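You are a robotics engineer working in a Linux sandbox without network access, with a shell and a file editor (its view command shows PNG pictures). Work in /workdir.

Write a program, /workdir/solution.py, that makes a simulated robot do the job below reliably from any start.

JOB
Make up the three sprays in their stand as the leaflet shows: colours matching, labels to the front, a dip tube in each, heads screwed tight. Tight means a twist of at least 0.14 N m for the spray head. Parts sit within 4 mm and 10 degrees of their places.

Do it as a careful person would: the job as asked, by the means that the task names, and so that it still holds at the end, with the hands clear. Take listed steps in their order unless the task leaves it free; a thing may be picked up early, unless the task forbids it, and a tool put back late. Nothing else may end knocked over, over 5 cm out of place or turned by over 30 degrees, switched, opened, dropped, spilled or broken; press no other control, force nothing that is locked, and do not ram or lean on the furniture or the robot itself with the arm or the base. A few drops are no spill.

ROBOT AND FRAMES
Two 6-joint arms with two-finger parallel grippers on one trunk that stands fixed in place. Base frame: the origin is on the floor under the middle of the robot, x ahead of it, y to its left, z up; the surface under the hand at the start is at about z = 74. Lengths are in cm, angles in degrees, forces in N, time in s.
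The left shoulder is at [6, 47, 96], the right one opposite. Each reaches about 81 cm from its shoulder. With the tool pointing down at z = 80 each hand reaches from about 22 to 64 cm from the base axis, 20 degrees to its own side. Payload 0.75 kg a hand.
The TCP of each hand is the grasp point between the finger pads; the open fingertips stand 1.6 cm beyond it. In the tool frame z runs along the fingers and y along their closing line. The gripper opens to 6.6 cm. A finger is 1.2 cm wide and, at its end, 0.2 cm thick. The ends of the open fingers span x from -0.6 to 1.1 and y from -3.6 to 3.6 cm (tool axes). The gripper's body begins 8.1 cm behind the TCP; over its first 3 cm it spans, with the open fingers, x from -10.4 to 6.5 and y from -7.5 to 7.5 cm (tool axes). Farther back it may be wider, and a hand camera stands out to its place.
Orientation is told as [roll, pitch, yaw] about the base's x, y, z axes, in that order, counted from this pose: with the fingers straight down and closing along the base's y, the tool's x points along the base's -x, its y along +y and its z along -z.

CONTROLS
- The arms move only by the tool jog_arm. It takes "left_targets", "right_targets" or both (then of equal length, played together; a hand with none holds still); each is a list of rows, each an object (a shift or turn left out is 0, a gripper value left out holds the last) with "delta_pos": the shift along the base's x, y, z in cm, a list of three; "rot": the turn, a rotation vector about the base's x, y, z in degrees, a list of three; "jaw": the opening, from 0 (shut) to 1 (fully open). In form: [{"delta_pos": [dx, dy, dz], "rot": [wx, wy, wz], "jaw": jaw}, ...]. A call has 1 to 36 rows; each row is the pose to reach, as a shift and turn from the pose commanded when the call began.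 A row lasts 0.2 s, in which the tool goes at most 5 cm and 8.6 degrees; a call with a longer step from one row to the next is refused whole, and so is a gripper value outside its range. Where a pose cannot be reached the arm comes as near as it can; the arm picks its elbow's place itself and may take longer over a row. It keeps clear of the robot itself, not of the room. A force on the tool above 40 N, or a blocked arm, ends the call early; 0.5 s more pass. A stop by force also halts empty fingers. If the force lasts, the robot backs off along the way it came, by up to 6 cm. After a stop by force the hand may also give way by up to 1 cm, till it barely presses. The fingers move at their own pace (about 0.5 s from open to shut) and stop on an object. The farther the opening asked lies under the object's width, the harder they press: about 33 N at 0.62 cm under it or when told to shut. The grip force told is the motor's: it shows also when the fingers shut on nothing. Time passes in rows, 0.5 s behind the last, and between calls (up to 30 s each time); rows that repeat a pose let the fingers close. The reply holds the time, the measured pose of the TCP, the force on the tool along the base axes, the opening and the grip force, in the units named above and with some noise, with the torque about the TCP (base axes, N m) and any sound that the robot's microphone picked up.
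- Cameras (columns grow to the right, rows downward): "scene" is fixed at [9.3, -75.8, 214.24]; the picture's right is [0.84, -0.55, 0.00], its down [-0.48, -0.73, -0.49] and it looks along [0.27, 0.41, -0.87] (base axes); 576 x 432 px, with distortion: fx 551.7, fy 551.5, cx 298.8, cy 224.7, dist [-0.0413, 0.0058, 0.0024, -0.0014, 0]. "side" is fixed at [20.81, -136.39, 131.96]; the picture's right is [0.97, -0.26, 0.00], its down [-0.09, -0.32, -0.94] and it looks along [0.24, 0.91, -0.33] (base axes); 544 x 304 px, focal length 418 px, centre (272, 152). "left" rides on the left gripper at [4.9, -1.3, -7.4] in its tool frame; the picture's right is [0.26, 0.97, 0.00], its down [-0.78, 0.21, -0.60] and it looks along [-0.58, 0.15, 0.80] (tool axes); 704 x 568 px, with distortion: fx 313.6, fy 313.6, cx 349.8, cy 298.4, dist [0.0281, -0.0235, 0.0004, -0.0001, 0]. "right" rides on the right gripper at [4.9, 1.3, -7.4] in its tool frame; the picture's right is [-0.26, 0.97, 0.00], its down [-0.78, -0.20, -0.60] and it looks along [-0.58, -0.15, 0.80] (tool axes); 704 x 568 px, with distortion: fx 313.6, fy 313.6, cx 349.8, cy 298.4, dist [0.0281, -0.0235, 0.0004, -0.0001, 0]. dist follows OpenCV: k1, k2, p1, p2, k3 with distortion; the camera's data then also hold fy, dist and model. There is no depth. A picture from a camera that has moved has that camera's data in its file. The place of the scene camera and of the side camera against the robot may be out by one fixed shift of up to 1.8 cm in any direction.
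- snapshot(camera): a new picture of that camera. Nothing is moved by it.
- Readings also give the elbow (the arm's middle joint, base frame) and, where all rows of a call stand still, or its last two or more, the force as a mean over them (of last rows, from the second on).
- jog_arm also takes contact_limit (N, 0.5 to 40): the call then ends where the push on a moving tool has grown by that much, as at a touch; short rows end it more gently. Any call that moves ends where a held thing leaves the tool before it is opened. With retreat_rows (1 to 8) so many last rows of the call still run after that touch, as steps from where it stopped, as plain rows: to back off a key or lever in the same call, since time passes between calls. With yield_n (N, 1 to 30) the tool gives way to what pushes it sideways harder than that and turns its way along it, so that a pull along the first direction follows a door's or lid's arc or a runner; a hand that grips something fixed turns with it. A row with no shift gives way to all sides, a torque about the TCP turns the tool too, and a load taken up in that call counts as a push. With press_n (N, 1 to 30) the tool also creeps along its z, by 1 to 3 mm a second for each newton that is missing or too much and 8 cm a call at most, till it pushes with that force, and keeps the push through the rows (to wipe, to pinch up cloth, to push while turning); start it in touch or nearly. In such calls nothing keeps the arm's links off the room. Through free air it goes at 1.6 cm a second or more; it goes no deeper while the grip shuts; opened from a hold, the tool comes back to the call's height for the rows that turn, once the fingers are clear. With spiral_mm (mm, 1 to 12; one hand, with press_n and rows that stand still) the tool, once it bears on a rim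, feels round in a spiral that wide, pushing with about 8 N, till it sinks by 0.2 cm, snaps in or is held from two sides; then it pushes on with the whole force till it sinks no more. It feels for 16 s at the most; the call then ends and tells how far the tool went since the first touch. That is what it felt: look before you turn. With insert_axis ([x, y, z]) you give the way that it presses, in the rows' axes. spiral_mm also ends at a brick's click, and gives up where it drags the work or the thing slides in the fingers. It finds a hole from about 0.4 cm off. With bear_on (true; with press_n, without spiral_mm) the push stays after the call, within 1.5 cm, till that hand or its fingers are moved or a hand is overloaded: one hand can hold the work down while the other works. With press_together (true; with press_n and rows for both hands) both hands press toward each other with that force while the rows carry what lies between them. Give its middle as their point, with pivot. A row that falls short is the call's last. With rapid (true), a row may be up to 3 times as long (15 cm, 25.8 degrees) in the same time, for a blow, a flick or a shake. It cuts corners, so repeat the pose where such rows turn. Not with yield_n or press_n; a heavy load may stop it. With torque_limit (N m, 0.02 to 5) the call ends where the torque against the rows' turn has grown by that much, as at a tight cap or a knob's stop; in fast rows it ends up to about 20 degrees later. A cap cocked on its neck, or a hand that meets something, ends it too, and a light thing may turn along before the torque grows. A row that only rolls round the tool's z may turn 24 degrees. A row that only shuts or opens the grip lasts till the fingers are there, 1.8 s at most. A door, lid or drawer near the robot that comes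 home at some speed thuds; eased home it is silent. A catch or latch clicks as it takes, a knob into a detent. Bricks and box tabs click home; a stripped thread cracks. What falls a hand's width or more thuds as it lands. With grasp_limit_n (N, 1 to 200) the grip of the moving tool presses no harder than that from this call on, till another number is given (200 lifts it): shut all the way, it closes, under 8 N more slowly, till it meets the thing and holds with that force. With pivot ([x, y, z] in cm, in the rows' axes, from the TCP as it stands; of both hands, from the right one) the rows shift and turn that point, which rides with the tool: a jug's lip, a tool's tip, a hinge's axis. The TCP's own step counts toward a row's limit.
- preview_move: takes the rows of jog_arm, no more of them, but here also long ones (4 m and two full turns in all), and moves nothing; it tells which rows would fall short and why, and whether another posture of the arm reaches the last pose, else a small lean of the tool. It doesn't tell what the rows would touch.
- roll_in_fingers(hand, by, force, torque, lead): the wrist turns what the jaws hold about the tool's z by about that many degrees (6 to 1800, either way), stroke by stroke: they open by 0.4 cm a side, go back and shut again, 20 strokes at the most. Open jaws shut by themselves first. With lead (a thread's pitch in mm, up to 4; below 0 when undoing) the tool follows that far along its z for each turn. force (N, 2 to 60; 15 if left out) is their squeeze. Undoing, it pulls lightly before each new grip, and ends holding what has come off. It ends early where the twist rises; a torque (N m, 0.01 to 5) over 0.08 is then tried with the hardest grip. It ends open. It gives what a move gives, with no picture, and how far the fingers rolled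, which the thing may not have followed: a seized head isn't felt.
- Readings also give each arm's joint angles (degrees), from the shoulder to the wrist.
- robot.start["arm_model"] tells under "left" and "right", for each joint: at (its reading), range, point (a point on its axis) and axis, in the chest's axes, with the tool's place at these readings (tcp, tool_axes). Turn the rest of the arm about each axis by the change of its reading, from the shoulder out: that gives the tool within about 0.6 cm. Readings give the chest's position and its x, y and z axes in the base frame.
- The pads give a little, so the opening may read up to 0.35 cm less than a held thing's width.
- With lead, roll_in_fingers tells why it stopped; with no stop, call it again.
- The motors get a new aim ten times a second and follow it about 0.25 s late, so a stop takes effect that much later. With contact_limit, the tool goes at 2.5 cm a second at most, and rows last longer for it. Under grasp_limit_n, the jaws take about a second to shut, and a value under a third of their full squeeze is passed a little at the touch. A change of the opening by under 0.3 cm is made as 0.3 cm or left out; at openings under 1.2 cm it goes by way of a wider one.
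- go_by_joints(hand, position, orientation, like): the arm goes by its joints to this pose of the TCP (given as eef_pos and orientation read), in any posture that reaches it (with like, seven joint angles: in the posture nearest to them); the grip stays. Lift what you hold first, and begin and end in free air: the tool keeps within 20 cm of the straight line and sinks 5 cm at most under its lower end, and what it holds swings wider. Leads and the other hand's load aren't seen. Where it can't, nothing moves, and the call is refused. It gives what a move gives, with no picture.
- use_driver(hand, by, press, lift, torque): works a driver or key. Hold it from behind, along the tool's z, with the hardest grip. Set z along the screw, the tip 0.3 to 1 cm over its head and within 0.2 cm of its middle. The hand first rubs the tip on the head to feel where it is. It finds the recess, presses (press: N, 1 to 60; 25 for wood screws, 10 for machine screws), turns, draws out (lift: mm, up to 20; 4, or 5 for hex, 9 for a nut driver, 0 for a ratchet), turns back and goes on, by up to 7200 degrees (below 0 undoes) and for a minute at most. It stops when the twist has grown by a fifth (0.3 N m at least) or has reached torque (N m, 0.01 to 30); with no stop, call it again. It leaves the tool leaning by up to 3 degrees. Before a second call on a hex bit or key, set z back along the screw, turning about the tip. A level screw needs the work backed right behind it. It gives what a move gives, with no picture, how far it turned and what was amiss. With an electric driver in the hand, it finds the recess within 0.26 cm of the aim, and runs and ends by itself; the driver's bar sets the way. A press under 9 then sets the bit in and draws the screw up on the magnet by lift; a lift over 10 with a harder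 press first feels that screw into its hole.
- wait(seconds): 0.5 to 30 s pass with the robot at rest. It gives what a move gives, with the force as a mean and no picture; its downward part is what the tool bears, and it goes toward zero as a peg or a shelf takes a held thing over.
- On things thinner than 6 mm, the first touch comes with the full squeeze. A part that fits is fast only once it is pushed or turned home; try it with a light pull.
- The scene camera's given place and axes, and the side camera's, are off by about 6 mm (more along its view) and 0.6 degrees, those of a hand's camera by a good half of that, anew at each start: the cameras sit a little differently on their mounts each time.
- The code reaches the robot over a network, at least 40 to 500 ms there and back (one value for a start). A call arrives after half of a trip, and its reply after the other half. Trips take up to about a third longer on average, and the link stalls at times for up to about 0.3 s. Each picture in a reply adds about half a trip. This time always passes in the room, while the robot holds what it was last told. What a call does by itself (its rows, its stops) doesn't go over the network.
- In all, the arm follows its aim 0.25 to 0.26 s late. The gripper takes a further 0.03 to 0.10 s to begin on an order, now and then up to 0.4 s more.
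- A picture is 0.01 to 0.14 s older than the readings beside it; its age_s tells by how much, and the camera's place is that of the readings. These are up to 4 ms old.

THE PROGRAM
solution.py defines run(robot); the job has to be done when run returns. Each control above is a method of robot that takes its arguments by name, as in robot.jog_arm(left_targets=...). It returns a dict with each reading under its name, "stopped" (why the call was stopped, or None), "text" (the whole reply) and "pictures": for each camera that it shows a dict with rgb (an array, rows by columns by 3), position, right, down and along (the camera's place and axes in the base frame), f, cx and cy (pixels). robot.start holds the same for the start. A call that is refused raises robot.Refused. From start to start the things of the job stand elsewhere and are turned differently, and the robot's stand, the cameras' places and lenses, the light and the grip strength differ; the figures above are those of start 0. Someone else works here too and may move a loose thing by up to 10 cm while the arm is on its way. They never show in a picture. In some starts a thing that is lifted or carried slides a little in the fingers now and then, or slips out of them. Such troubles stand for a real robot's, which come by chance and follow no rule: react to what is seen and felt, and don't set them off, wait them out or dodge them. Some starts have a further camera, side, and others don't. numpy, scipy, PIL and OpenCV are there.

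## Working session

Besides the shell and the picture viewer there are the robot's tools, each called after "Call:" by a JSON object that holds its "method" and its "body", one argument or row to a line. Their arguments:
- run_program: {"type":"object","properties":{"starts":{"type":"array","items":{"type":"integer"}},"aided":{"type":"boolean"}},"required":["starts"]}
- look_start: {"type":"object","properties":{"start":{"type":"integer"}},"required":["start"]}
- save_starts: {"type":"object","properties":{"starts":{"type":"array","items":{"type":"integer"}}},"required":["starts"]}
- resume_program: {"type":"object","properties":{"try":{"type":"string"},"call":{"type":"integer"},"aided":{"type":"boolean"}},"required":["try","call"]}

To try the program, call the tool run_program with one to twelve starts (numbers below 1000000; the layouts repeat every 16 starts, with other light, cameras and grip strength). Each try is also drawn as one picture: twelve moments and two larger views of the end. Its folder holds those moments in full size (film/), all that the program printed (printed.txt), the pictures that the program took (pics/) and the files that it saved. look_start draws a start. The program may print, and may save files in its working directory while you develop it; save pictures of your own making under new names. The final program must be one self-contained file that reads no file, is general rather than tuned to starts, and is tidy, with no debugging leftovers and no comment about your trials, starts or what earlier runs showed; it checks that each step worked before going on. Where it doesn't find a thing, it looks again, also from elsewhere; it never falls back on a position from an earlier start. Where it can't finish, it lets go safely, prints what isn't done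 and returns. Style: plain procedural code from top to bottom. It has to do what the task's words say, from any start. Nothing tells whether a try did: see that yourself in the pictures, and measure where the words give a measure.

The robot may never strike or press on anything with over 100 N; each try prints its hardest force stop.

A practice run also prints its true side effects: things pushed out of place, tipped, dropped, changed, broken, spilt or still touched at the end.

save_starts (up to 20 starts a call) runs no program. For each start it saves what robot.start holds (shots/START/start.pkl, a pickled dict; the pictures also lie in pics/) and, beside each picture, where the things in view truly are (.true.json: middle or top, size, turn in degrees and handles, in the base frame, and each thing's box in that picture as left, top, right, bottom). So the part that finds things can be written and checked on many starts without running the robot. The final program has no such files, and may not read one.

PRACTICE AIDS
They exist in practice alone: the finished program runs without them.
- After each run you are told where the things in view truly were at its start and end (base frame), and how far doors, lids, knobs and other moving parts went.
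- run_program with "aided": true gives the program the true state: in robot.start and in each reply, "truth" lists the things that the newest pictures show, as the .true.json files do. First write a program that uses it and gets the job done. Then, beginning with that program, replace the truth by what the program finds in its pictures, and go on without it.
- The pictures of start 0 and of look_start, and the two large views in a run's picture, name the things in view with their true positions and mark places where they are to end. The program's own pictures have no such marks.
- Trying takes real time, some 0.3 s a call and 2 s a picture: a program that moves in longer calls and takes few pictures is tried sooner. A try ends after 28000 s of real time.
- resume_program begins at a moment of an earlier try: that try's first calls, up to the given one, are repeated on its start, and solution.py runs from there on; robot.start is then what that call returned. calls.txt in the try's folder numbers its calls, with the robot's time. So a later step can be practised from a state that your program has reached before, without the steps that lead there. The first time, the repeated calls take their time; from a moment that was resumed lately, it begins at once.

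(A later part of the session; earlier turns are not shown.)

View /workdir/m.png

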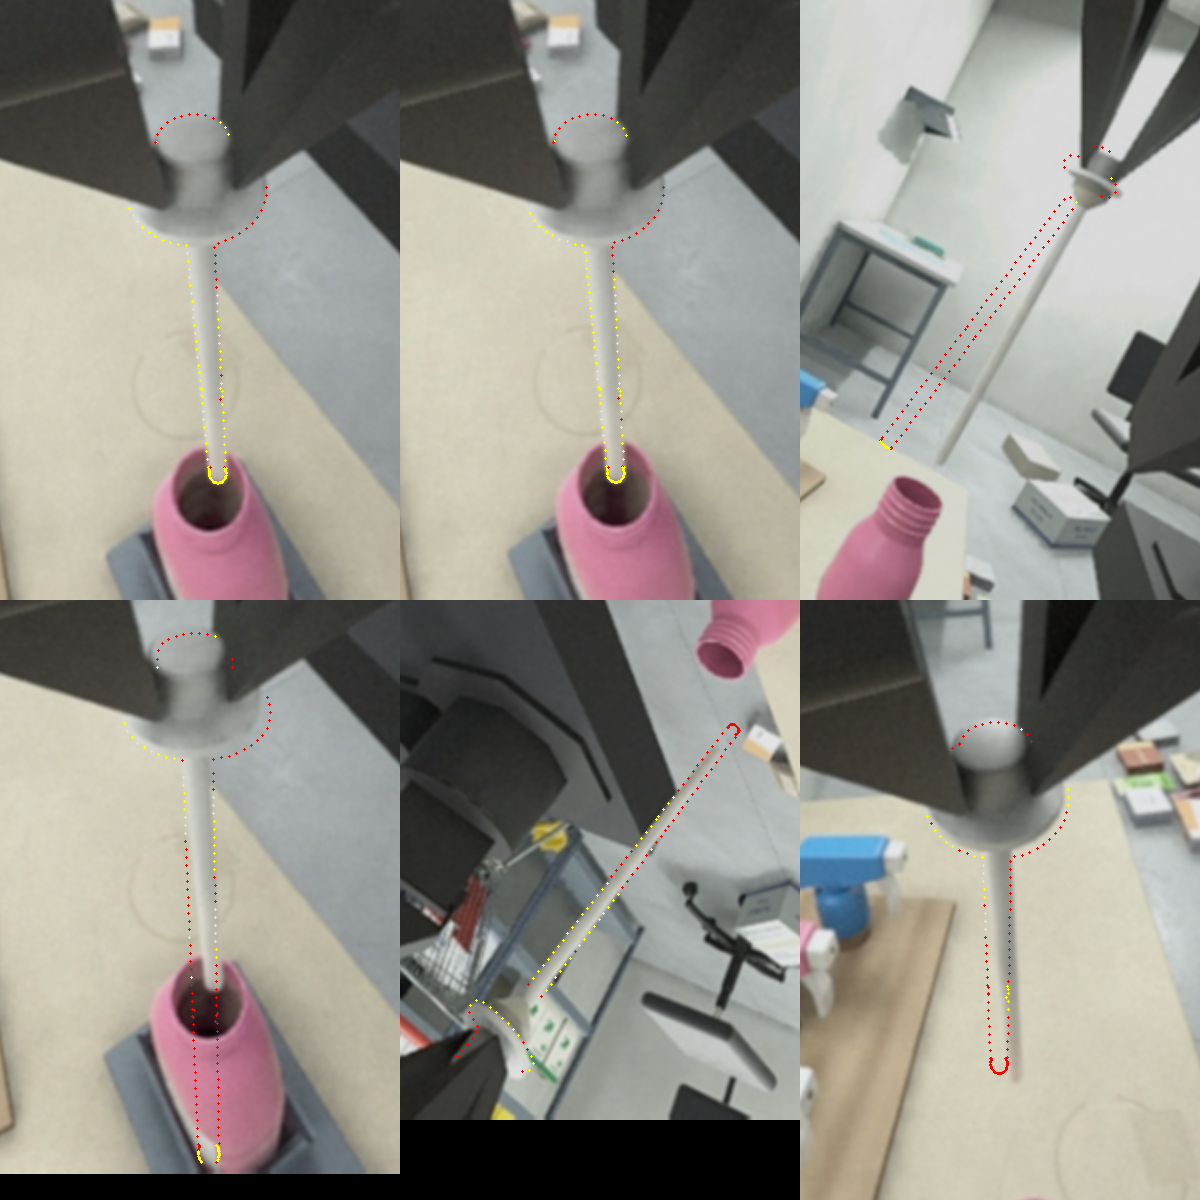

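```bash
cd /workdir && ls && wc -l src/*.py dev/aid.py && cat dev/mk.sh
```

```text
dev
m.png
m2.png
m3.png
m_head.png
m_scene0.png
m_scene1.png
m_tube.png
pics
runs
shots
solution.py
src
src_w10a
src_w4
src_w5
src_w6
src_w8a
src_w8b
start0
   133 src/p1_geom.py
   132 src/p2_shapes.py
   164 src/p3_world.py
   204 src/p4_vision.py
   227 src/p5_motion.py
   169 src/p6_look.py
   228 src/p6s_survey.py
   396 src/p7_handle.py
   314 src/p8_job.py
    53 dev/aid.py
  2020 total
#!/bin/bash
cd /workdir; cat src/p*.py dev/aid.py "$@" > solution.py; python3 -m pyflakes solution.py 2>/dev/null; python3 -c "import ast;ast.parse(open('solution.py').read())"
```

```bash
cd /workdir && cat src/p1_geom.py src/p2_shapes.py src/p3_world.py
```

```text
"""Make up three sprays in their stand: bottles first, then dip tubes, then spray heads.

Lengths are in cm and angles in degrees. A pose is a 4 x 4 matrix.
"""
import heapq
import itertools
import math

import cv2
import numpy as np
from numpy.linalg import inv, norm
from scipy import ndimage
from scipy.linalg import block_diag, eigvalsh
from scipy.spatial import ConvexHull
from scipy.spatial.distance import cdist

# ---------------------------------------------------------------- geometry

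TABLE = 74.0
HANDS = ("left", "right")
OTHER = {"left": "right", "right": "left"}
SHOULDER = {"left": np.array([6.0, 47.0, 96.0]), "right": np.array([6.0, -47.0, 96.0])}
MIRROR = {"left": np.array([-1.0, 1, 1, -1, 1, -1]), "right": np.ones(6)}
UPPER_ARM, FOREARM, WRIST = math.hypot(30, 6), 30.0, 20.0
CRANK = math.degrees(math.atan2(6, 30))
JOINT_LOW = np.array([-150.0, -70, CRANK + 18, -165, 18, -170])
JOINT_HIGH = np.array([150.0, 68, 160, 165, 123, 170])
DOWN = np.diag([-1.0, 1, -1, 1])
FLANGE = np.array([[0.0, 0, 1, WRIST], [0, 1, 0, 0], [-1, 0, 0, 0], [0, 0, 0, 1]])
EYE = np.eye(4)


def shift(x=0.0, y=0.0, z=0.0):
    pose = np.eye(4)
    pose[:3, 3] = x, y, z
    return pose


def turn(axis, angle):
    """A turn about axis 0, 1 or 2; for an array of angles, an array of poses."""
    angle = np.radians(angle)
    pose = np.zeros(np.shape(angle) + (4, 4))
    i, j = (axis + 1) % 3, (axis + 2) % 3
    pose[..., axis, axis] = pose[..., 3, 3] = 1
    pose[..., i, i] = pose[..., j, j] = np.cos(angle)
    pose[..., j, i] = np.sin(angle)
    pose[..., i, j] = -pose[..., j, i]
    return pose


def nudge(step):
    """The pose for a rotation vector followed by a shift (six numbers)."""
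    pose = shift(*step[3:])
    pose[:3, :3] = cv2.Rodrigues(np.radians(np.asarray(step[:3], float)))[0]
    return pose


def rotation_vector(rotation):
    sines = np.array([rotation[2, 1] - rotation[1, 2], rotation[0, 2] - rotation[2, 0], rotation[1, 0] - rotation[0, 1]])
    if np.trace(rotation) > 2.99:
        return np.degrees(sines / 2)
    return np.degrees(cv2.Rodrigues(np.ascontiguousarray(rotation))[0][:, 0])


def difference(first, second):
    """The nudge that takes the first pose to the second, in the first one's axes."""
    pose = inv(first) @ second
    return np.r_[rotation_vector(pose[:3, :3]), pose[:3, 3]]


def adjoint(pose):
    """Takes a small nudge in the axes of pose to the axes that pose is given in."""
    rotation, out = pose[:3, :3], np.zeros((6, 6))
    out[:3, :3] = out[3:, 3:] = rotation
    out[3:, :3] = np.cross(pose[:3, 3], rotation.T).T * np.pi / 180
    return out


def apply(pose, points):
    return np.asarray(points, float) @ pose[:3, :3].T + pose[:3, 3]


def wrap(angle):
    return (angle + 180) % 360 - 180


def flat(points):
    """Places on the table as complex numbers."""
    return points[..., 0] + 1j * points[..., 1]


def heading(vector):
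    return np.degrees(np.arctan2(vector[..., 1], vector[..., 0]))


def lean(vector):
    """The angle between a unit vector and straight up."""
    return np.degrees(np.arccos(np.clip(vector[..., 2], -1, 1)))


def ramp(x, zero, one):
    return np.clip((x - zero) / (one - zero), 0, 1)


def arm_frames(hand, joints):
    """The frames of the six joints and of the tool, for one posture or an array of them."""
    q = np.moveaxis(np.asarray(joints) * MIRROR[hand], -1, 0)
    frames = [shift(*SHOULDER[hand]) @ turn(2, q[0])]
    for step in (turn(1, q[1]), shift(6, 0, 30) @ turn(1, q[2] - 90), shift(20) @ turn(0, q[3]),
                 shift(10) @ turn(1, q[4]), turn(0, q[5]), FLANGE):
        frames.append(frames[-1] @ step)
    return frames


def forward(hand, joints):
    return arm_frames(hand, joints)[-1]


def inverse(hand, pose):
    """The joint angles that put the tool at a pose or an array of poses; NaN where it is too far."""
    wrist = pose[..., :3, 3] - WRIST * pose[..., :3, 2] - SHOULDER[hand]
    span = norm(wrist, axis=-1)
    span = np.where((span > 10) & (span < UPPER_ARM + FOREARM), span, np.nan)
    inner = np.arccos((UPPER_ARM ** 2 + span ** 2 - FOREARM ** 2) / (2 * UPPER_ARM * span))
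    q1 = heading(wrist)
    q2 = np.degrees(np.arccos(wrist[..., 2] / span) - inner) - CRANK
    q3 = np.degrees(np.arccos((span ** 2 - UPPER_ARM ** 2 - FOREARM ** 2) / (2 * UPPER_ARM * FOREARM))) + CRANK
    rest = turn(1, 90 - q2 - q3) @ turn(2, -q1) @ pose @ inv(FLANGE)
    bends = (np.arctan2(rest[..., 1, 0], -rest[..., 2, 0]), np.arccos(np.clip(rest[..., 0, 0], -1, 1)),
             np.arctan2(rest[..., 0, 1], rest[..., 0, 2]))
    return np.stack([q1, q2, q3, *np.degrees(bends)], -1) * MIRROR[hand]


# ---------------------------------------------------------------- shapes
# A shape is a list of convex parts, each with the paint that its outline is recognised by.

KINDS = ("stand", "bottle", "head", "tube")
COLOURS = ("blue", "green", "pink")
PITCH, SOCKET_PITCH = 11.2, 7.35
POCKET_FLOOR, POCKET_TOP = 1.2, 4.2
BOTTLE_HEIGHT, TUBE_FLANGE = 14.2, 13.25
TUBE_SEAT = shift(z=BOTTLE_HEIGHT - TUBE_FLANGE)
HEAD_LOOSE, HEAD_TIGHT, THREAD = 13.4, 12.6, 720.0


def part(points, paint, labelled=False, faint=False, spacing=4.0):
    """A convex part. Its outline is sampled every so many pixels; that of a faint part is often not seen."""
    points = np.asarray(points, float)
    low, high = points.min(0), points.max(0)
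    return {"points": points, "paint": paint, "labelled": labelled, "faint": faint or paint == "white", "spacing": spacing,
            "middle": (low + high) / 2, "half": (high - low) / 2, "planes": np.unique(ConvexHull(points).equations.round(5), axis=0)}


def box(xs, ys, zs):
    return np.array(list(itertools.product(xs, ys, zs)), float)


def lathe(*sections, count=32):
    """Points round the z axis; a section is (z, radius) or (z, x radius, y radius, squareness)."""
    angles = np.arange(count) * 2 * np.pi / count
    circle = np.c_[np.cos(angles), np.sin(angles)]
    rings = []
    for z, *size in sections:
        rx, ry, power = size if len(size) == 3 else (size[0], size[0], 2)
        rings.append(np.c_[np.sign(circle) * abs(circle) ** (2 / power) * (rx, ry), np.full(count, z)])
    return np.vstack(rings)


def slab(profile, half_width, radius):
    """An outline in the x-z plane, drawn out along y, with rounded edges."""
    corners = np.array(profile, float)
    sides = np.roll(corners, -1, 0) - corners
    normals = np.c_[sides[:, 1], -sides[:, 0]] / norm(sides, axis=1)[:, None]
    mitres = normals + np.roll(normals, 1, 0)
    core = corners - radius * mitres / (mitres * normals).sum(1)[:, None]
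    ball = np.delete(box(*[(-1, 0, 1)] * 3), 13, 0)
    ball *= radius / norm(ball, axis=1)[:, None]
    return np.vstack([ball + (x, y, z) for x, z in core for y in (radius - half_width, half_width - radius)])


def stand_shape():
    """x runs from the blue pocket to the pink one; the front, with the colour patches, faces -y."""
    parts = [part(box(np.linspace(-15.8, 15.8, 17), (-4, 4), (0.2, 1.05)), "grey")]
    for x, colour in zip((-PITCH, 0, PITCH), COLOURS):
        walls = np.vstack([box((-3.7, 3.7), (-2.55, 2.55), [POCKET_FLOOR]), box((-3.44, 3.44), (-2.34, 2.34), [4.15])])
        parts.append(part(walls + (x, 0, 0), "grey"))
        parts.append(part(box((x - 2.59, x + 2.59), (-2.58, -2.49), (1.87, 3.44)), colour))
    return parts


def bottle_shape(colour):
    """The origin is under the middle of the foot; the front label faces -y."""
    body = lathe((0, 2.68, 1.63, 3), (0.17, 2.94, 1.89, 3), (8.26, 2.94, 1.89, 3), (9.28, 2.67, 1.9, 2.8),
                 (11.12, 2.01, 1.79, 2.3), (12.25, 1.37))
    return [part(body, colour, labelled=True), part(lathe((12.15, 1.29), (BOTTLE_HEIGHT, 1.29)), colour, faint=True)]


def tube_shape():
    """From the top down: plug, flange, cone, the stem in two lengths, and the tip, which is the origin."""
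    return [part(lathe((13.41, 0.59), (14.4, 0.59), count=20), "white"), part(lathe((TUBE_FLANGE, 1.19), (13.41, 1.19)), "white"),
            part(lathe((12.1, 0.3), (12.8, 0.88), (TUBE_FLANGE, 0.88), count=12), None),
            part(lathe((5.4, 0.26), (12.1, 0.26), count=12), "white"), part(lathe((0, 0.26), (5.4, 0.26), count=12), "white"),
            part(lathe((0, 0.26), (0.05, 0.26), count=12), "white", spacing=0.6)]


def head_shape(colour):
    """The origin is under the middle of the collar; the nozzle points along -x."""
    profile = [(3.7, 3.47), (2.56, 6.13), (1.75, 6.63), (-3.95, 7.0), (-3.93, 4.93), (-1.19, 3.97)]
    return [part(lathe((0, 1.72), (2.8, 1.72), (3.3, 1.26)), colour), part(lathe((3.2, 1.16), (4.4, 1.16), count=24), colour),
            part(slab(profile, 1.15, 0.36), colour),
            part(slab([(-3.9, 5.22), (-3.9, 6.72), (-5.17, 6.72), (-5.17, 5.22)], 0.74, 0.2), "white"),
            part(box((-3.9, -2.4), (-0.65, 0.65), (0.5, 4.8)), None)]


FINGER = [part([(0.83, 0, 1.5), (-0.16, 0, 1.5), (0.83, 0.16, 1.5), (-0.16, 0.16, 1.5),
                (-2.02, 0.49, -4), (1.8, 1.91, -3), (-2.02, 1.99, -4), (1.8, 0.49, -3)], "black"),
          part(lathe((0.8, 2.05), (3.8, 2.05), count=12)[:, [0, 2, 1]] + (0.9, 0, -5.55), None),
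          part(np.vstack([box([0.9], (0.8, 3.8), [-5.5]), box([-3.4], (0.7, 4.5), [-7]), box([-2], (0.5, 2), [-4])]), None)]
PALM = part(np.vstack([box((-10.4, 6.5), (-7.5, 7.5), (-8.1, -11)), box((-5, 5), (-5, 5), [-24])]), None)
DECK = part(box(np.linspace(-15, 18, 8), np.linspace(-62, 62, 32), (78, 83.5)), None)


def finger_shape(gap):
    return [{**piece, "points": (piece["points"] + (0, gap / 2, 0)) * (1, side, 1),
             "planes": (piece["planes"] - np.outer(piece["planes"][:, 1], (0, 0, 0, gap / 2))) * (1, side, 1, 1)}
            for side in (-1, 1) for piece in FINGER]


def shape_of(kind, colour=None):
    if kind == "stand":
        return stand_shape()
    if kind == "tube":
        return tube_shape()
    return bottle_shape(colour) if kind == "bottle" else head_shape(colour)


def hand_balls(gap):
    """Balls (x, y, z, radius) that cover a gripper, in its tool frame."""
    fingers = [(x, side * (gap / 2 + y), z, radius) for side in (-1, 1) for x, y, z, radius in
               ((0.33, 0.1, 1.1, 0.5), (0.3, 0.3, 0.2, 0.7), (0.2, 0.6, -1.2, 1.1), (0, 1.1, -3, 1.8), (0, 1.9, -5.5, 2.6))]
    body = [(x, y, -9.6, 2.3) for x in (-9, -6, -3, 0, 2.5, 5) for y in (-6, -3, 0, 3, 6) if x > -7 or abs(y) < 4]
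    return np.array(fingers + body + [(4.9, 0, -7.4, 2.3), (-7, 0, -12.5, 3), (0, 0, -13, 5), (0, 0, -17, 4), (0, 0, -20, 4)])


def shape_balls(parts):
    """Small balls that fill the parts' bounding boxes."""
    balls = []
    for piece in parts:
        radius = min(0.8, piece["half"].min())
        spans = [np.linspace(-h, h, 1 + math.ceil(h - 0.2)) if h > 0.2 else [0] for h in piece["half"] - radius]
        balls += [(*(piece["middle"] + point), radius) for point in box(*spans)]
    return np.array(balls)


def shape_skin(parts, paint, count=150):
    """Points spread over the parts of one paint, and normals as long as the area that each stands for."""
    hulls = [ConvexHull(piece["points"]) for piece in parts if piece["paint"] == paint]
    corners = np.vstack([hull.points[hull.simplices] for hull in hulls])
    normals = np.vstack([hull.equations[:, :3] for hull in hulls])
    areas = np.cumsum(norm(np.cross(corners[:, 1] - corners[:, 0], corners[:, 2] - corners[:, 0]), axis=1) / 2)
    chosen = np.searchsorted(areas, (np.arange(count) + 0.5) / count * areas[-1])
    shares = np.random.default_rng(0).dirichlet((1, 1, 1), count)
    return (corners[chosen] * shares[:, :, None]).sum(1), normals[chosen] * areas[-1] / count


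# ---------------------------------------------------------------- world model
# Every node (arm, hand, camera, thing) has a pose in its parent and six error terms in one
# covariance matrix, so that a picture corrects the things and the arms together.

nodes = {}
state = {}
JOINT_DOUBT = (0.8, 0.6, 0.6, 3.0, 1.8, 3.2)
HAND_DOUBT = np.array([0.3, 0.3, 0.3, 0.1, 0.1, 0.12])


class Trouble(Exception):
    """A step did not work; the job looks again and goes on."""


def add_node(name, parent, pose, doubt, **more):
    if name not in nodes:
        nodes[name] = {"slot": slice(len(state["cov"]), len(state["cov"]) + 6)}
        state["cov"] = np.pad(state["cov"], (0, 6))
    nodes[name].update(more)
    reset_node(name, parent, pose, doubt)


def reset_node(name, parent, pose, doubt):
    slot = nodes[name]["slot"]
    nodes[name].update(parent=parent, pose=pose)
    state["cov"][slot] = state["cov"][:, slot] = 0
    add_doubt(name, doubt)


def add_doubt(name, doubt):
    slot = nodes[name]["slot"]
    state["cov"][slot, slot] += np.diag(np.square(doubt))


def world(name):
    return EYE if name is None else world(nodes[name]["parent"]) @ nodes[name]["pose"]


def lineage(name):
    return [] if name is None else [name] + lineage(nodes[name]["parent"])


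def sensitivity(name, frame):
    """How the error terms move a node, as a nudge in the axes of frame."""
    out = np.zeros((6, len(state["cov"])))
    for link in lineage(name):
        node = nodes[link]
        if "offset" in node:
            frames = arm_frames(node["hand"], joints(node["hand"]) + node["offset"])
            axes = [adjoint(inv(frame) @ joint)[:, axis] for joint, axis in zip(frames, (2, 1, 1, 0, 1, 0))]
            out[:, node["slot"]] = np.array(axes).T * MIRROR[node["hand"]]
        else:
            out[:, node["slot"]] = adjoint(inv(frame) @ world(link))
    return out


def relative_sensitivity(name, base):
    frame = world(name)
    return sensitivity(name, frame) - sensitivity(base, frame)


def correct(sense, prior, step, posterior):
    """Spread a measured step, whose covariance went from prior to posterior, over all nodes."""
    gain = state["cov"] @ sense.T @ inv(prior)
    change = gain @ step
    cov = state["cov"] - gain @ (prior - posterior) @ gain.T
    state["cov"] = (cov + cov.T) / 2
    for node in nodes.values():
        if "offset" in node:
            node["offset"] = node["offset"] + change[node["slot"]]
            node["pose"] = forward(node["hand"], joints(node["hand"]) + node["offset"])
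        else:
            node["pose"] = node["pose"] @ nudge(change[node["slot"]])


def constrain(name, base, pose, doubt):
    """Tell the model that a node lies at pose in base, give or take doubt."""
    sense = relative_sensitivity(name, base)
    prior = sense @ state["cov"] @ sense.T + 1e-8 * np.eye(6)
    gain = prior @ inv(prior + np.diag(np.square(doubt)))
    correct(sense, prior, gain @ difference(inv(world(base)) @ world(name), pose), prior - gain @ prior)


def reparent(name, parent):
    """Hand a node over to another parent, keeping its place and what is known of it."""
    mix = np.eye(len(state["cov"]))
    mix[nodes[name]["slot"]] = relative_sensitivity(name, parent)
    state["cov"] = mix @ state["cov"] @ mix.T
    nodes[name].update(pose=inv(world(parent)) @ world(name), parent=parent)


def remember():
    return {name: dict(node) for name, node in nodes.items()}, state["cov"].copy(), state["reading"]


def recall(memory):
    for name, node in memory[0].items():
        nodes[name].update(node)
    state.update(cov=memory[1].copy(), reading=memory[2])


def things(kind=None):
    """The things whose places are known."""
    return [name for name, node in nodes.items() if "kind" in node and kind in (None, node["kind"])
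            and all(nodes[link].get("found", True) for link in lineage(name))]


def lost():
    return [name for name, node in nodes.items() if "kind" in node and name not in things()]


def family(name):
    return [other for other in things() if name in lineage(other)]


def held(hand):
    return next((name for name in things() if nodes[name]["parent"] == hand), None)


def joints(hand):
    return np.array(state["reading"][hand + "_joint angles"])[[0, 1, 3, 4, 5, 6]]


def finger_gap(hand):
    return state["reading"][hand + "_finger_gap"]


def take_reading(reply):
    """Follow the arms' readings; what was known of a hand's small errors fades as it moves."""
    state["reading"] = reply
    for hand in HANDS:
        arm, node = nodes[hand + " arm"], nodes[hand]
        pose = forward(hand, joints(hand) + arm["offset"])
        moved = difference(arm["pose"], pose)
        keep = math.exp(-norm(moved[:3]) / 150 - norm(moved[3:]) / 40)
        arm["pose"], node["pose"] = pose, nudge(keep * difference(EYE, node["pose"]))
        state["cov"][node["slot"]] *= keep
        state["cov"][:, node["slot"]] *= keep
        add_doubt(hand, HAND_DOUBT * math.sqrt(1 - keep ** 2))


def variety(shape):
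    """Random costs that grow with the recent setbacks, so that what failed is tried another way."""
    return state["chance"].uniform(0, min(state["setbacks"], 3), shape)


def camera_pose(picture):
    pose = shift(*picture["position"])
    left, _, right = np.linalg.svd(np.array([picture["right"], picture["down"], picture["along"]]).T)
    pose[:3, :3] = left @ right
    return pose


def begin(robot):
    nodes.clear()
    state.update(robot=robot, reading=robot.start, cov=np.zeros((0, 0)), slack={hand: np.zeros(6) for hand in HANDS},
                 chance=np.random.default_rng(0), heights=np.zeros(CHART_SIZE), setbacks=0)
    for hand in HANDS:
        pose = forward(hand, joints(hand))
        add_node(hand + " arm", None, pose, JOINT_DOUBT, hand=hand, offset=np.zeros(6))
        add_node(hand, hand + " arm", EYE, HAND_DOUBT)
        add_node(hand + " camera", hand, inv(pose) @ camera_pose(robot.start["pictures"][hand]), (0.3,) * 6)
```

```bash
cd /workdir && cat src/p4_vision.py
```

```text
# ---------------------------------------------------------------- fitting shapes to pictures

TABLE_COLOUR = np.array([207.0, 200.0, 175.0])
EDGE_DOUBT = 1.8


def make_view(hand, picture):
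    """A picture without distortion, its colours balanced on the table top."""
    lens = np.array([[picture["f"], 0, picture["cx"]], [0, picture.get("fy", picture["f"]), picture["cy"]], [0, 0, 1]])
    rgb = picture["rgb"]
    maps = cv2.initUndistortRectifyMap(lens, np.array(picture.get("dist", [0.0] * 5)), None, lens, rgb.shape[1::-1], cv2.CV_32FC1)
    rgb = cv2.remap(rgb, *maps, cv2.INTER_CUBIC, borderMode=cv2.BORDER_REPLICATE)
    view = {"hand": hand, "camera": hand + " camera", "lens": lens, "reading": state["reading"], "image": rgb}
    pixels, seen = locate(view, box(np.arange(24, 60, 1.5), np.arange(-50, 42, 1.5), [TABLE]))
    colours = sample(cv2.blur(rgb, (3, 3)), pixels[seen]) + 1.0
    colours = colours[colours[:, 1] > 90]
    tints, node = np.log(colours / colours[:, 1:2] / TABLE_COLOUR * 200), nodes[view["camera"]]
    if "tints" not in node:
        node["tints"] = tints[colours[:, 1] >= np.median(colours[:, 1])]
    beige = norm(tints - np.median(node["tints"], 0), axis=1) < 0.05
    node["tints"] = np.vstack([node["tints"], tints[beige & (colours.max(1) < 245)]])[-5000:]
    level = np.percentile(colours[beige, 1], 65) if beige.sum() > 15 else 200
    image = rgb * np.float32(200 / level / np.exp(np.median(node["tints"], 0)))
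    view["glare"] = rgb.min(-1) > 243
    view["image"] = cv2.GaussianBlur(np.where(rgb > 250, image.max(-1, keepdims=True), image), (0, 0), 0.7)
    return view


def project(view, points):
    return points[:, :2] / points[:, 2:] * np.diag(view["lens"])[:2] + view["lens"][:2, 2]


def in_picture(view, pixels, border=5):
    return ((pixels > border) & (pixels < np.array(view["image"].shape[1::-1]) - 1 - border)).all(1)


def locate(view, points):
    """The pixels of points of the base frame, and which of them lie in the picture."""
    points = apply(inv(world(view["camera"])), points)
    pixels = project(view, np.c_[points[:, :2], np.maximum(points[:, 2], 1)])
    return pixels, (points[:, 2] > 1) & in_picture(view, pixels)


def sample(image, pixels):
    return np.stack([ndimage.map_coordinates(image[..., k], [pixels[..., 1], pixels[..., 0]], order=1, mode="nearest")
                     for k in range(3)], -1)


def likeness(paint, colours):
    """How much each colour looks like the paint, from 0 to 1."""
    red, green, blue = np.moveaxis(colours, -1, 0) / (colours.max(-1) + 12)
    cool = blue - red
    if paint == "green":
        return ramp(green - np.maximum(red, 1.03 * blue), 0.06, 0.2)
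    if paint == "blue":
        return ramp(cool + 0.1 * ramp(colours[..., 2], 130, 170), 0.33, 0.5) * ramp(blue - green, 0.03, 0.12)
    if paint == "pink":
        return ramp(red - green, 0.12, 0.25) * ramp(blue - green, -0.02, 0.05)
    if paint == "grey":
        return ramp(cool, -0.07, 0.02) * ramp(cool, 0.5, 0.35) * ramp(abs(2 * green - red - blue), 0.3, 0.18) * ramp(colours[..., 0], 190, 160)
    if paint == "table":
        return ramp(cool, -0.06, -0.1) * ramp(cool, -0.27, -0.22) * ramp(abs(green - red + 0.03), 0.08, 0.05) * ramp(colours[..., 1], 70, 100)
    if paint == "table or wood":
        return ramp(cool, -0.06, -0.1) * ramp(green - blue, 0, 0.05) * ramp(red - green, -0.05, 0) * ramp(colours[..., 0], 60, 90)
    if paint == "white":
        return ramp(cool, -0.13, -0.08) * ramp(cool, 0.13, 0.07) * ramp(abs(green - red), 0.12, 0.07) * ramp(colours[..., 1], 70, 110)
    return ramp(colours.max(-1), 105, 75) * ramp(np.ptp(colours, axis=-1), 30, 15)


def strength(paint, colours):
    """For rows of colours across an edge, a measure that falls where the paint ends."""
    if paint == "white":
        shades = colours.max(-1) + 12
        tints = 400 * np.ptp(colours, axis=-1) / ndimage.maximum_filter1d(shades, 9)
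        whitest = np.where(tints < 40, shades, 12).max(1, keepdims=True)
        return -tints - 80 * ramp(shades, 122, 62) - 50 * ramp(shades / whitest, 0.88, 0.66)
    return colours @ {"green": (-0.5, 1, -0.5), "blue": (-1, 0, 1), "pink": (0.5, -1, 0.5), "grey": (-1, 0, 0), "black": (0, -1, 0)}[paint]


def silhouette(view, piece, pose):
    """The corners of a part's outline in the picture: their numbers and their pixels."""
    points = apply(pose, piece["points"])
    ahead = np.flatnonzero(points[:, 2] > 0.8)
    if len(ahead) < 3:
        return None
    pixels = project(view, points[ahead])
    order = cv2.convexHull(pixels.astype(np.float32), returnPoints=False)[:, 0]
    return (ahead[order], pixels[order]) if len(order) > 2 else None


def depth_inside(polygon, pixels):
    sides = np.roll(polygon, -1, 0) - polygon
    normals = np.c_[sides[:, 1], -sides[:, 0]] / (norm(sides, axis=1)[:, None] + 1e-9)
    return -(pixels @ normals.T - (normals * polygon).sum(1)).max(1)


def entry_depth(piece, pose, rays):
    normals = piece["planes"][:, :3] @ pose[:3, :3].T
    slopes = rays @ normals.T
    return np.where(slopes < -1e-9, (normals @ pose[:3, 3] - piece["planes"][:, 3]) / np.minimum(slopes, -1e-9), -np.inf).max(1)


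def screens(view, without=()):
    """Every part that may hide something in this view, with its pose in the camera and its silhouette."""
    to_camera = inv(world(view["camera"]))
    shapes = [(nodes[name]["parts"], name) for name in things() if name not in without]
    shapes += [(finger_shape(finger_gap(hand)), hand) for hand in HANDS if hand not in without]
    placed = [(piece, to_camera @ world(name)) for parts, name in shapes for piece in parts]
    placed += [(PALM, to_camera @ world(OTHER[view["hand"]])), (DECK, to_camera)]
    return [(piece, pose, shape[1]) for piece, pose in placed if (shape := silhouette(view, piece, pose))]


def outline(view, parts, pose, others, margin=3.0):
    """Points along the visible outline of a shape: part, point, pixel and outward normal of each."""
    shapes = [silhouette(view, piece, pose) for piece in parts]
    rows = [np.zeros((0, 8))]
    for k, (piece, shape) in enumerate(zip(parts, shapes)):
        if shape and piece["paint"]:
            corners, pixels = piece["points"][shape[0]], shape[1]
            sides = np.roll(pixels, -1, 0) - pixels
            lengths = norm(sides, axis=1) + 1e-9
            ends = np.cumsum(lengths)
            along = np.arange(piece["spacing"] / 2, min(ends[-1], 20000), piece["spacing"])
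            first = np.searchsorted(ends, along)
            second = (first + 1) % len(pixels)
            share = (1 - (ends[first] - along) / lengths[first])[:, None]
            depths = apply(pose, corners)[:, 2:]
            deep_share = share * depths[first] / (share * depths[first] + (1 - share) * depths[second])
            rows.append(np.c_[np.full(len(along), k), corners[first] + deep_share * (corners[second] - corners[first]),
                              pixels[first] + share * sides[first], (sides[:, ::-1] * (1, -1) / lengths[:, None])[first]])
    rows = np.vstack(rows)
    rows = rows[in_picture(view, rows[:, 4:6])]
    owner, points, pixels, normals = rows[:, 0].astype(int), rows[:, 1:4], rows[:, 4:6], rows[:, 6:]
    paints = np.array([str(piece["paint"]) for piece in parts])[owner]
    in_camera = apply(pose, points)
    # A bottle's wall doesn't show its paint where the label is, nor where it is seen at a grazing angle.
    on_label = (abs(points - (0, 0, 6)) < (2.5, 9, 2.9)).all(1)
    grazed = (points[:, 2] < 8.2) & (abs(in_camera @ pose[:3, 2]) > 0.97 * norm(in_camera, axis=1))
    shown = ~(np.array([piece["labelled"] for piece in parts])[owner] & (on_label | grazed))
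    covers = [(piece, pose, shape[1], k, 1.5, 0) for k, (piece, shape) in enumerate(zip(parts, shapes)) if shape]
    for piece, place, polygon, k, step, slack in covers + [(*other, -1, 0, margin) for other in others]:
        near = shown & (owner != k) & ((pixels > polygon.min(0) - 20) & (pixels < polygon.max(0) + 20)).all(1)
        if near.any():
            near[near] = depth_inside(polygon, (pixels + step * normals)[near]) > -slack
            behind = entry_depth(piece, place, in_camera[near] / in_camera[near, 2:]) > in_camera[near, 2] - 0.05
            shown[near] = behind & (paints[near] != piece["paint"])
    in_camera = in_camera[shown]
    pull = np.c_[normals[shown], -(normals[shown] * in_camera[:, :2]).sum(1) / in_camera[:, 2]]
    pull = (pull * view["lens"][0, 0] / in_camera[:, 2:]) @ pose[:3, :3]
    return {"part": owner[shown], "paint": paints[shown], "pixel": pixels[shown], "normal": normals[shown],
            "slope": np.c_[np.cross(points[shown], pull) * np.pi / 180, pull]}


def find_edges(view, marks, reach):
    """For each outline point, how far along its normal the paint ends, and how clearly."""
    steps = np.arange(-reach - 4, reach + 5.0)
    colours = sample(view["image"], marks["pixel"][:, None] + steps[:, None] * marks["normal"][:, None])
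    offsets, weights = np.zeros((2, len(colours)))
    inner = np.arange(4, len(steps) - 4)
    for paint in set(marks["paint"]):
        chosen = marks["paint"] == paint
        like, level = likeness(paint, colours[chosen]), strength(paint, colours[chosen])
        if paint == "white":
            like = np.interp(level, (-85, -58, -28), (0, 0.4, 1.8))
        change = sum(like[:, inner - k] - like[:, inner + k] for k in (2, 3, 4)) / 3
        before, fall, after = (level[:, inner + k - 1] - level[:, inner + k + 1] for k in (-1, 0, 1))
        score = ramp(change, 0.2, 0.6) * ramp(fall, 3, 20) * (fall >= np.maximum(before, after))
        best = np.arange(len(score)), (score * (1 - 0.4 * (steps[inner] / reach) ** 2) * (1 + 0.002 * fall)).argmax(1)
        fine = 0.5 * (after - before)[best] / np.maximum((2 * fall - before - after)[best], 1e-6)
        offsets[chosen], weights[chosen] = steps[inner][best[1]] + np.clip(fine, -1, 1), score[best]
    return offsets, weights


def fit(view, parts, expected, prior, others, reach=36):
    """Fit a shape's outline to the picture; expected is its pose in the camera, prior the covariance of that.

    A seventh unknown takes up how far blur moves all edges outward, which would otherwise pass for nearness.
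    Of the outline, "share" was found; "weakest" is that share for the direction of movement in which it is least."""
    pose = expected
    slopes = outline(view, parts, pose, others)["slope"]
    if len(slopes) < 12:
        return None
    reach = min(reach, 5 + 2.5 * np.sqrt(np.percentile(((slopes @ prior) * slopes).sum(1), 92)))
    stiffness = block_diag(inv(prior), EDGE_DOUBT ** -2)
    for reach in [r for r in (36, 26, 18, 13, 9, 6) if r <= reach + 2] + [4, 3, 3]:
        marks = outline(view, parts, pose, others, 3 + reach / 3)
        offsets, weights = find_edges(view, marks, reach)
        slopes, step, scale = np.c_[marks["slope"], np.ones(len(offsets))], np.zeros(7), max(0.8, reach / 3)
        pull = stiffness[:, :6] @ difference(expected, pose)
        for width, power in ((2, 1), (1, 1), (1, 2), (1, 2), (1, 2)):
            trust = weights / (1 + ((offsets - slopes @ step) / (scale * width)) ** 2) ** power / (2 * scale) ** 2
            information = slopes.T @ (slopes * trust[:, None]) + stiffness
            step = np.linalg.solve(information, slopes.T @ (trust * offsets) - pull)
        pose = pose @ nudge(step[:6])
    hits = (weights > 0.2) & (abs(offsets - slopes @ step) < 1.5)
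    dazzled = view["glare"][tuple(np.int32(marks["pixel"] + 3 * marks["normal"])[:, ::-1].T)] & (marks["paint"] == "white")
    misses = ~hits * np.where(dazzled, 0.15, np.array([0.5 if piece["faint"] else 1 for piece in parts])[marks["part"]])
    found, whole = (slopes.T @ (slopes * counted[:, None]) / 4 + stiffness for counted in (hits, hits + misses))
    step = difference(expected, pose)
    return {"step": step, "cov": inv(information)[:6, :6], "surprise": math.sqrt(step @ stiffness[:6, :6] @ step), "good": hits.sum(),
            "missed": misses.sum(), "share": hits.sum() / max((hits + misses).sum(), 1), "weakest": eigvalsh(found, whole)[0],
            "count": len(hits), "marks": marks, "hits": hits}  # DEV
```

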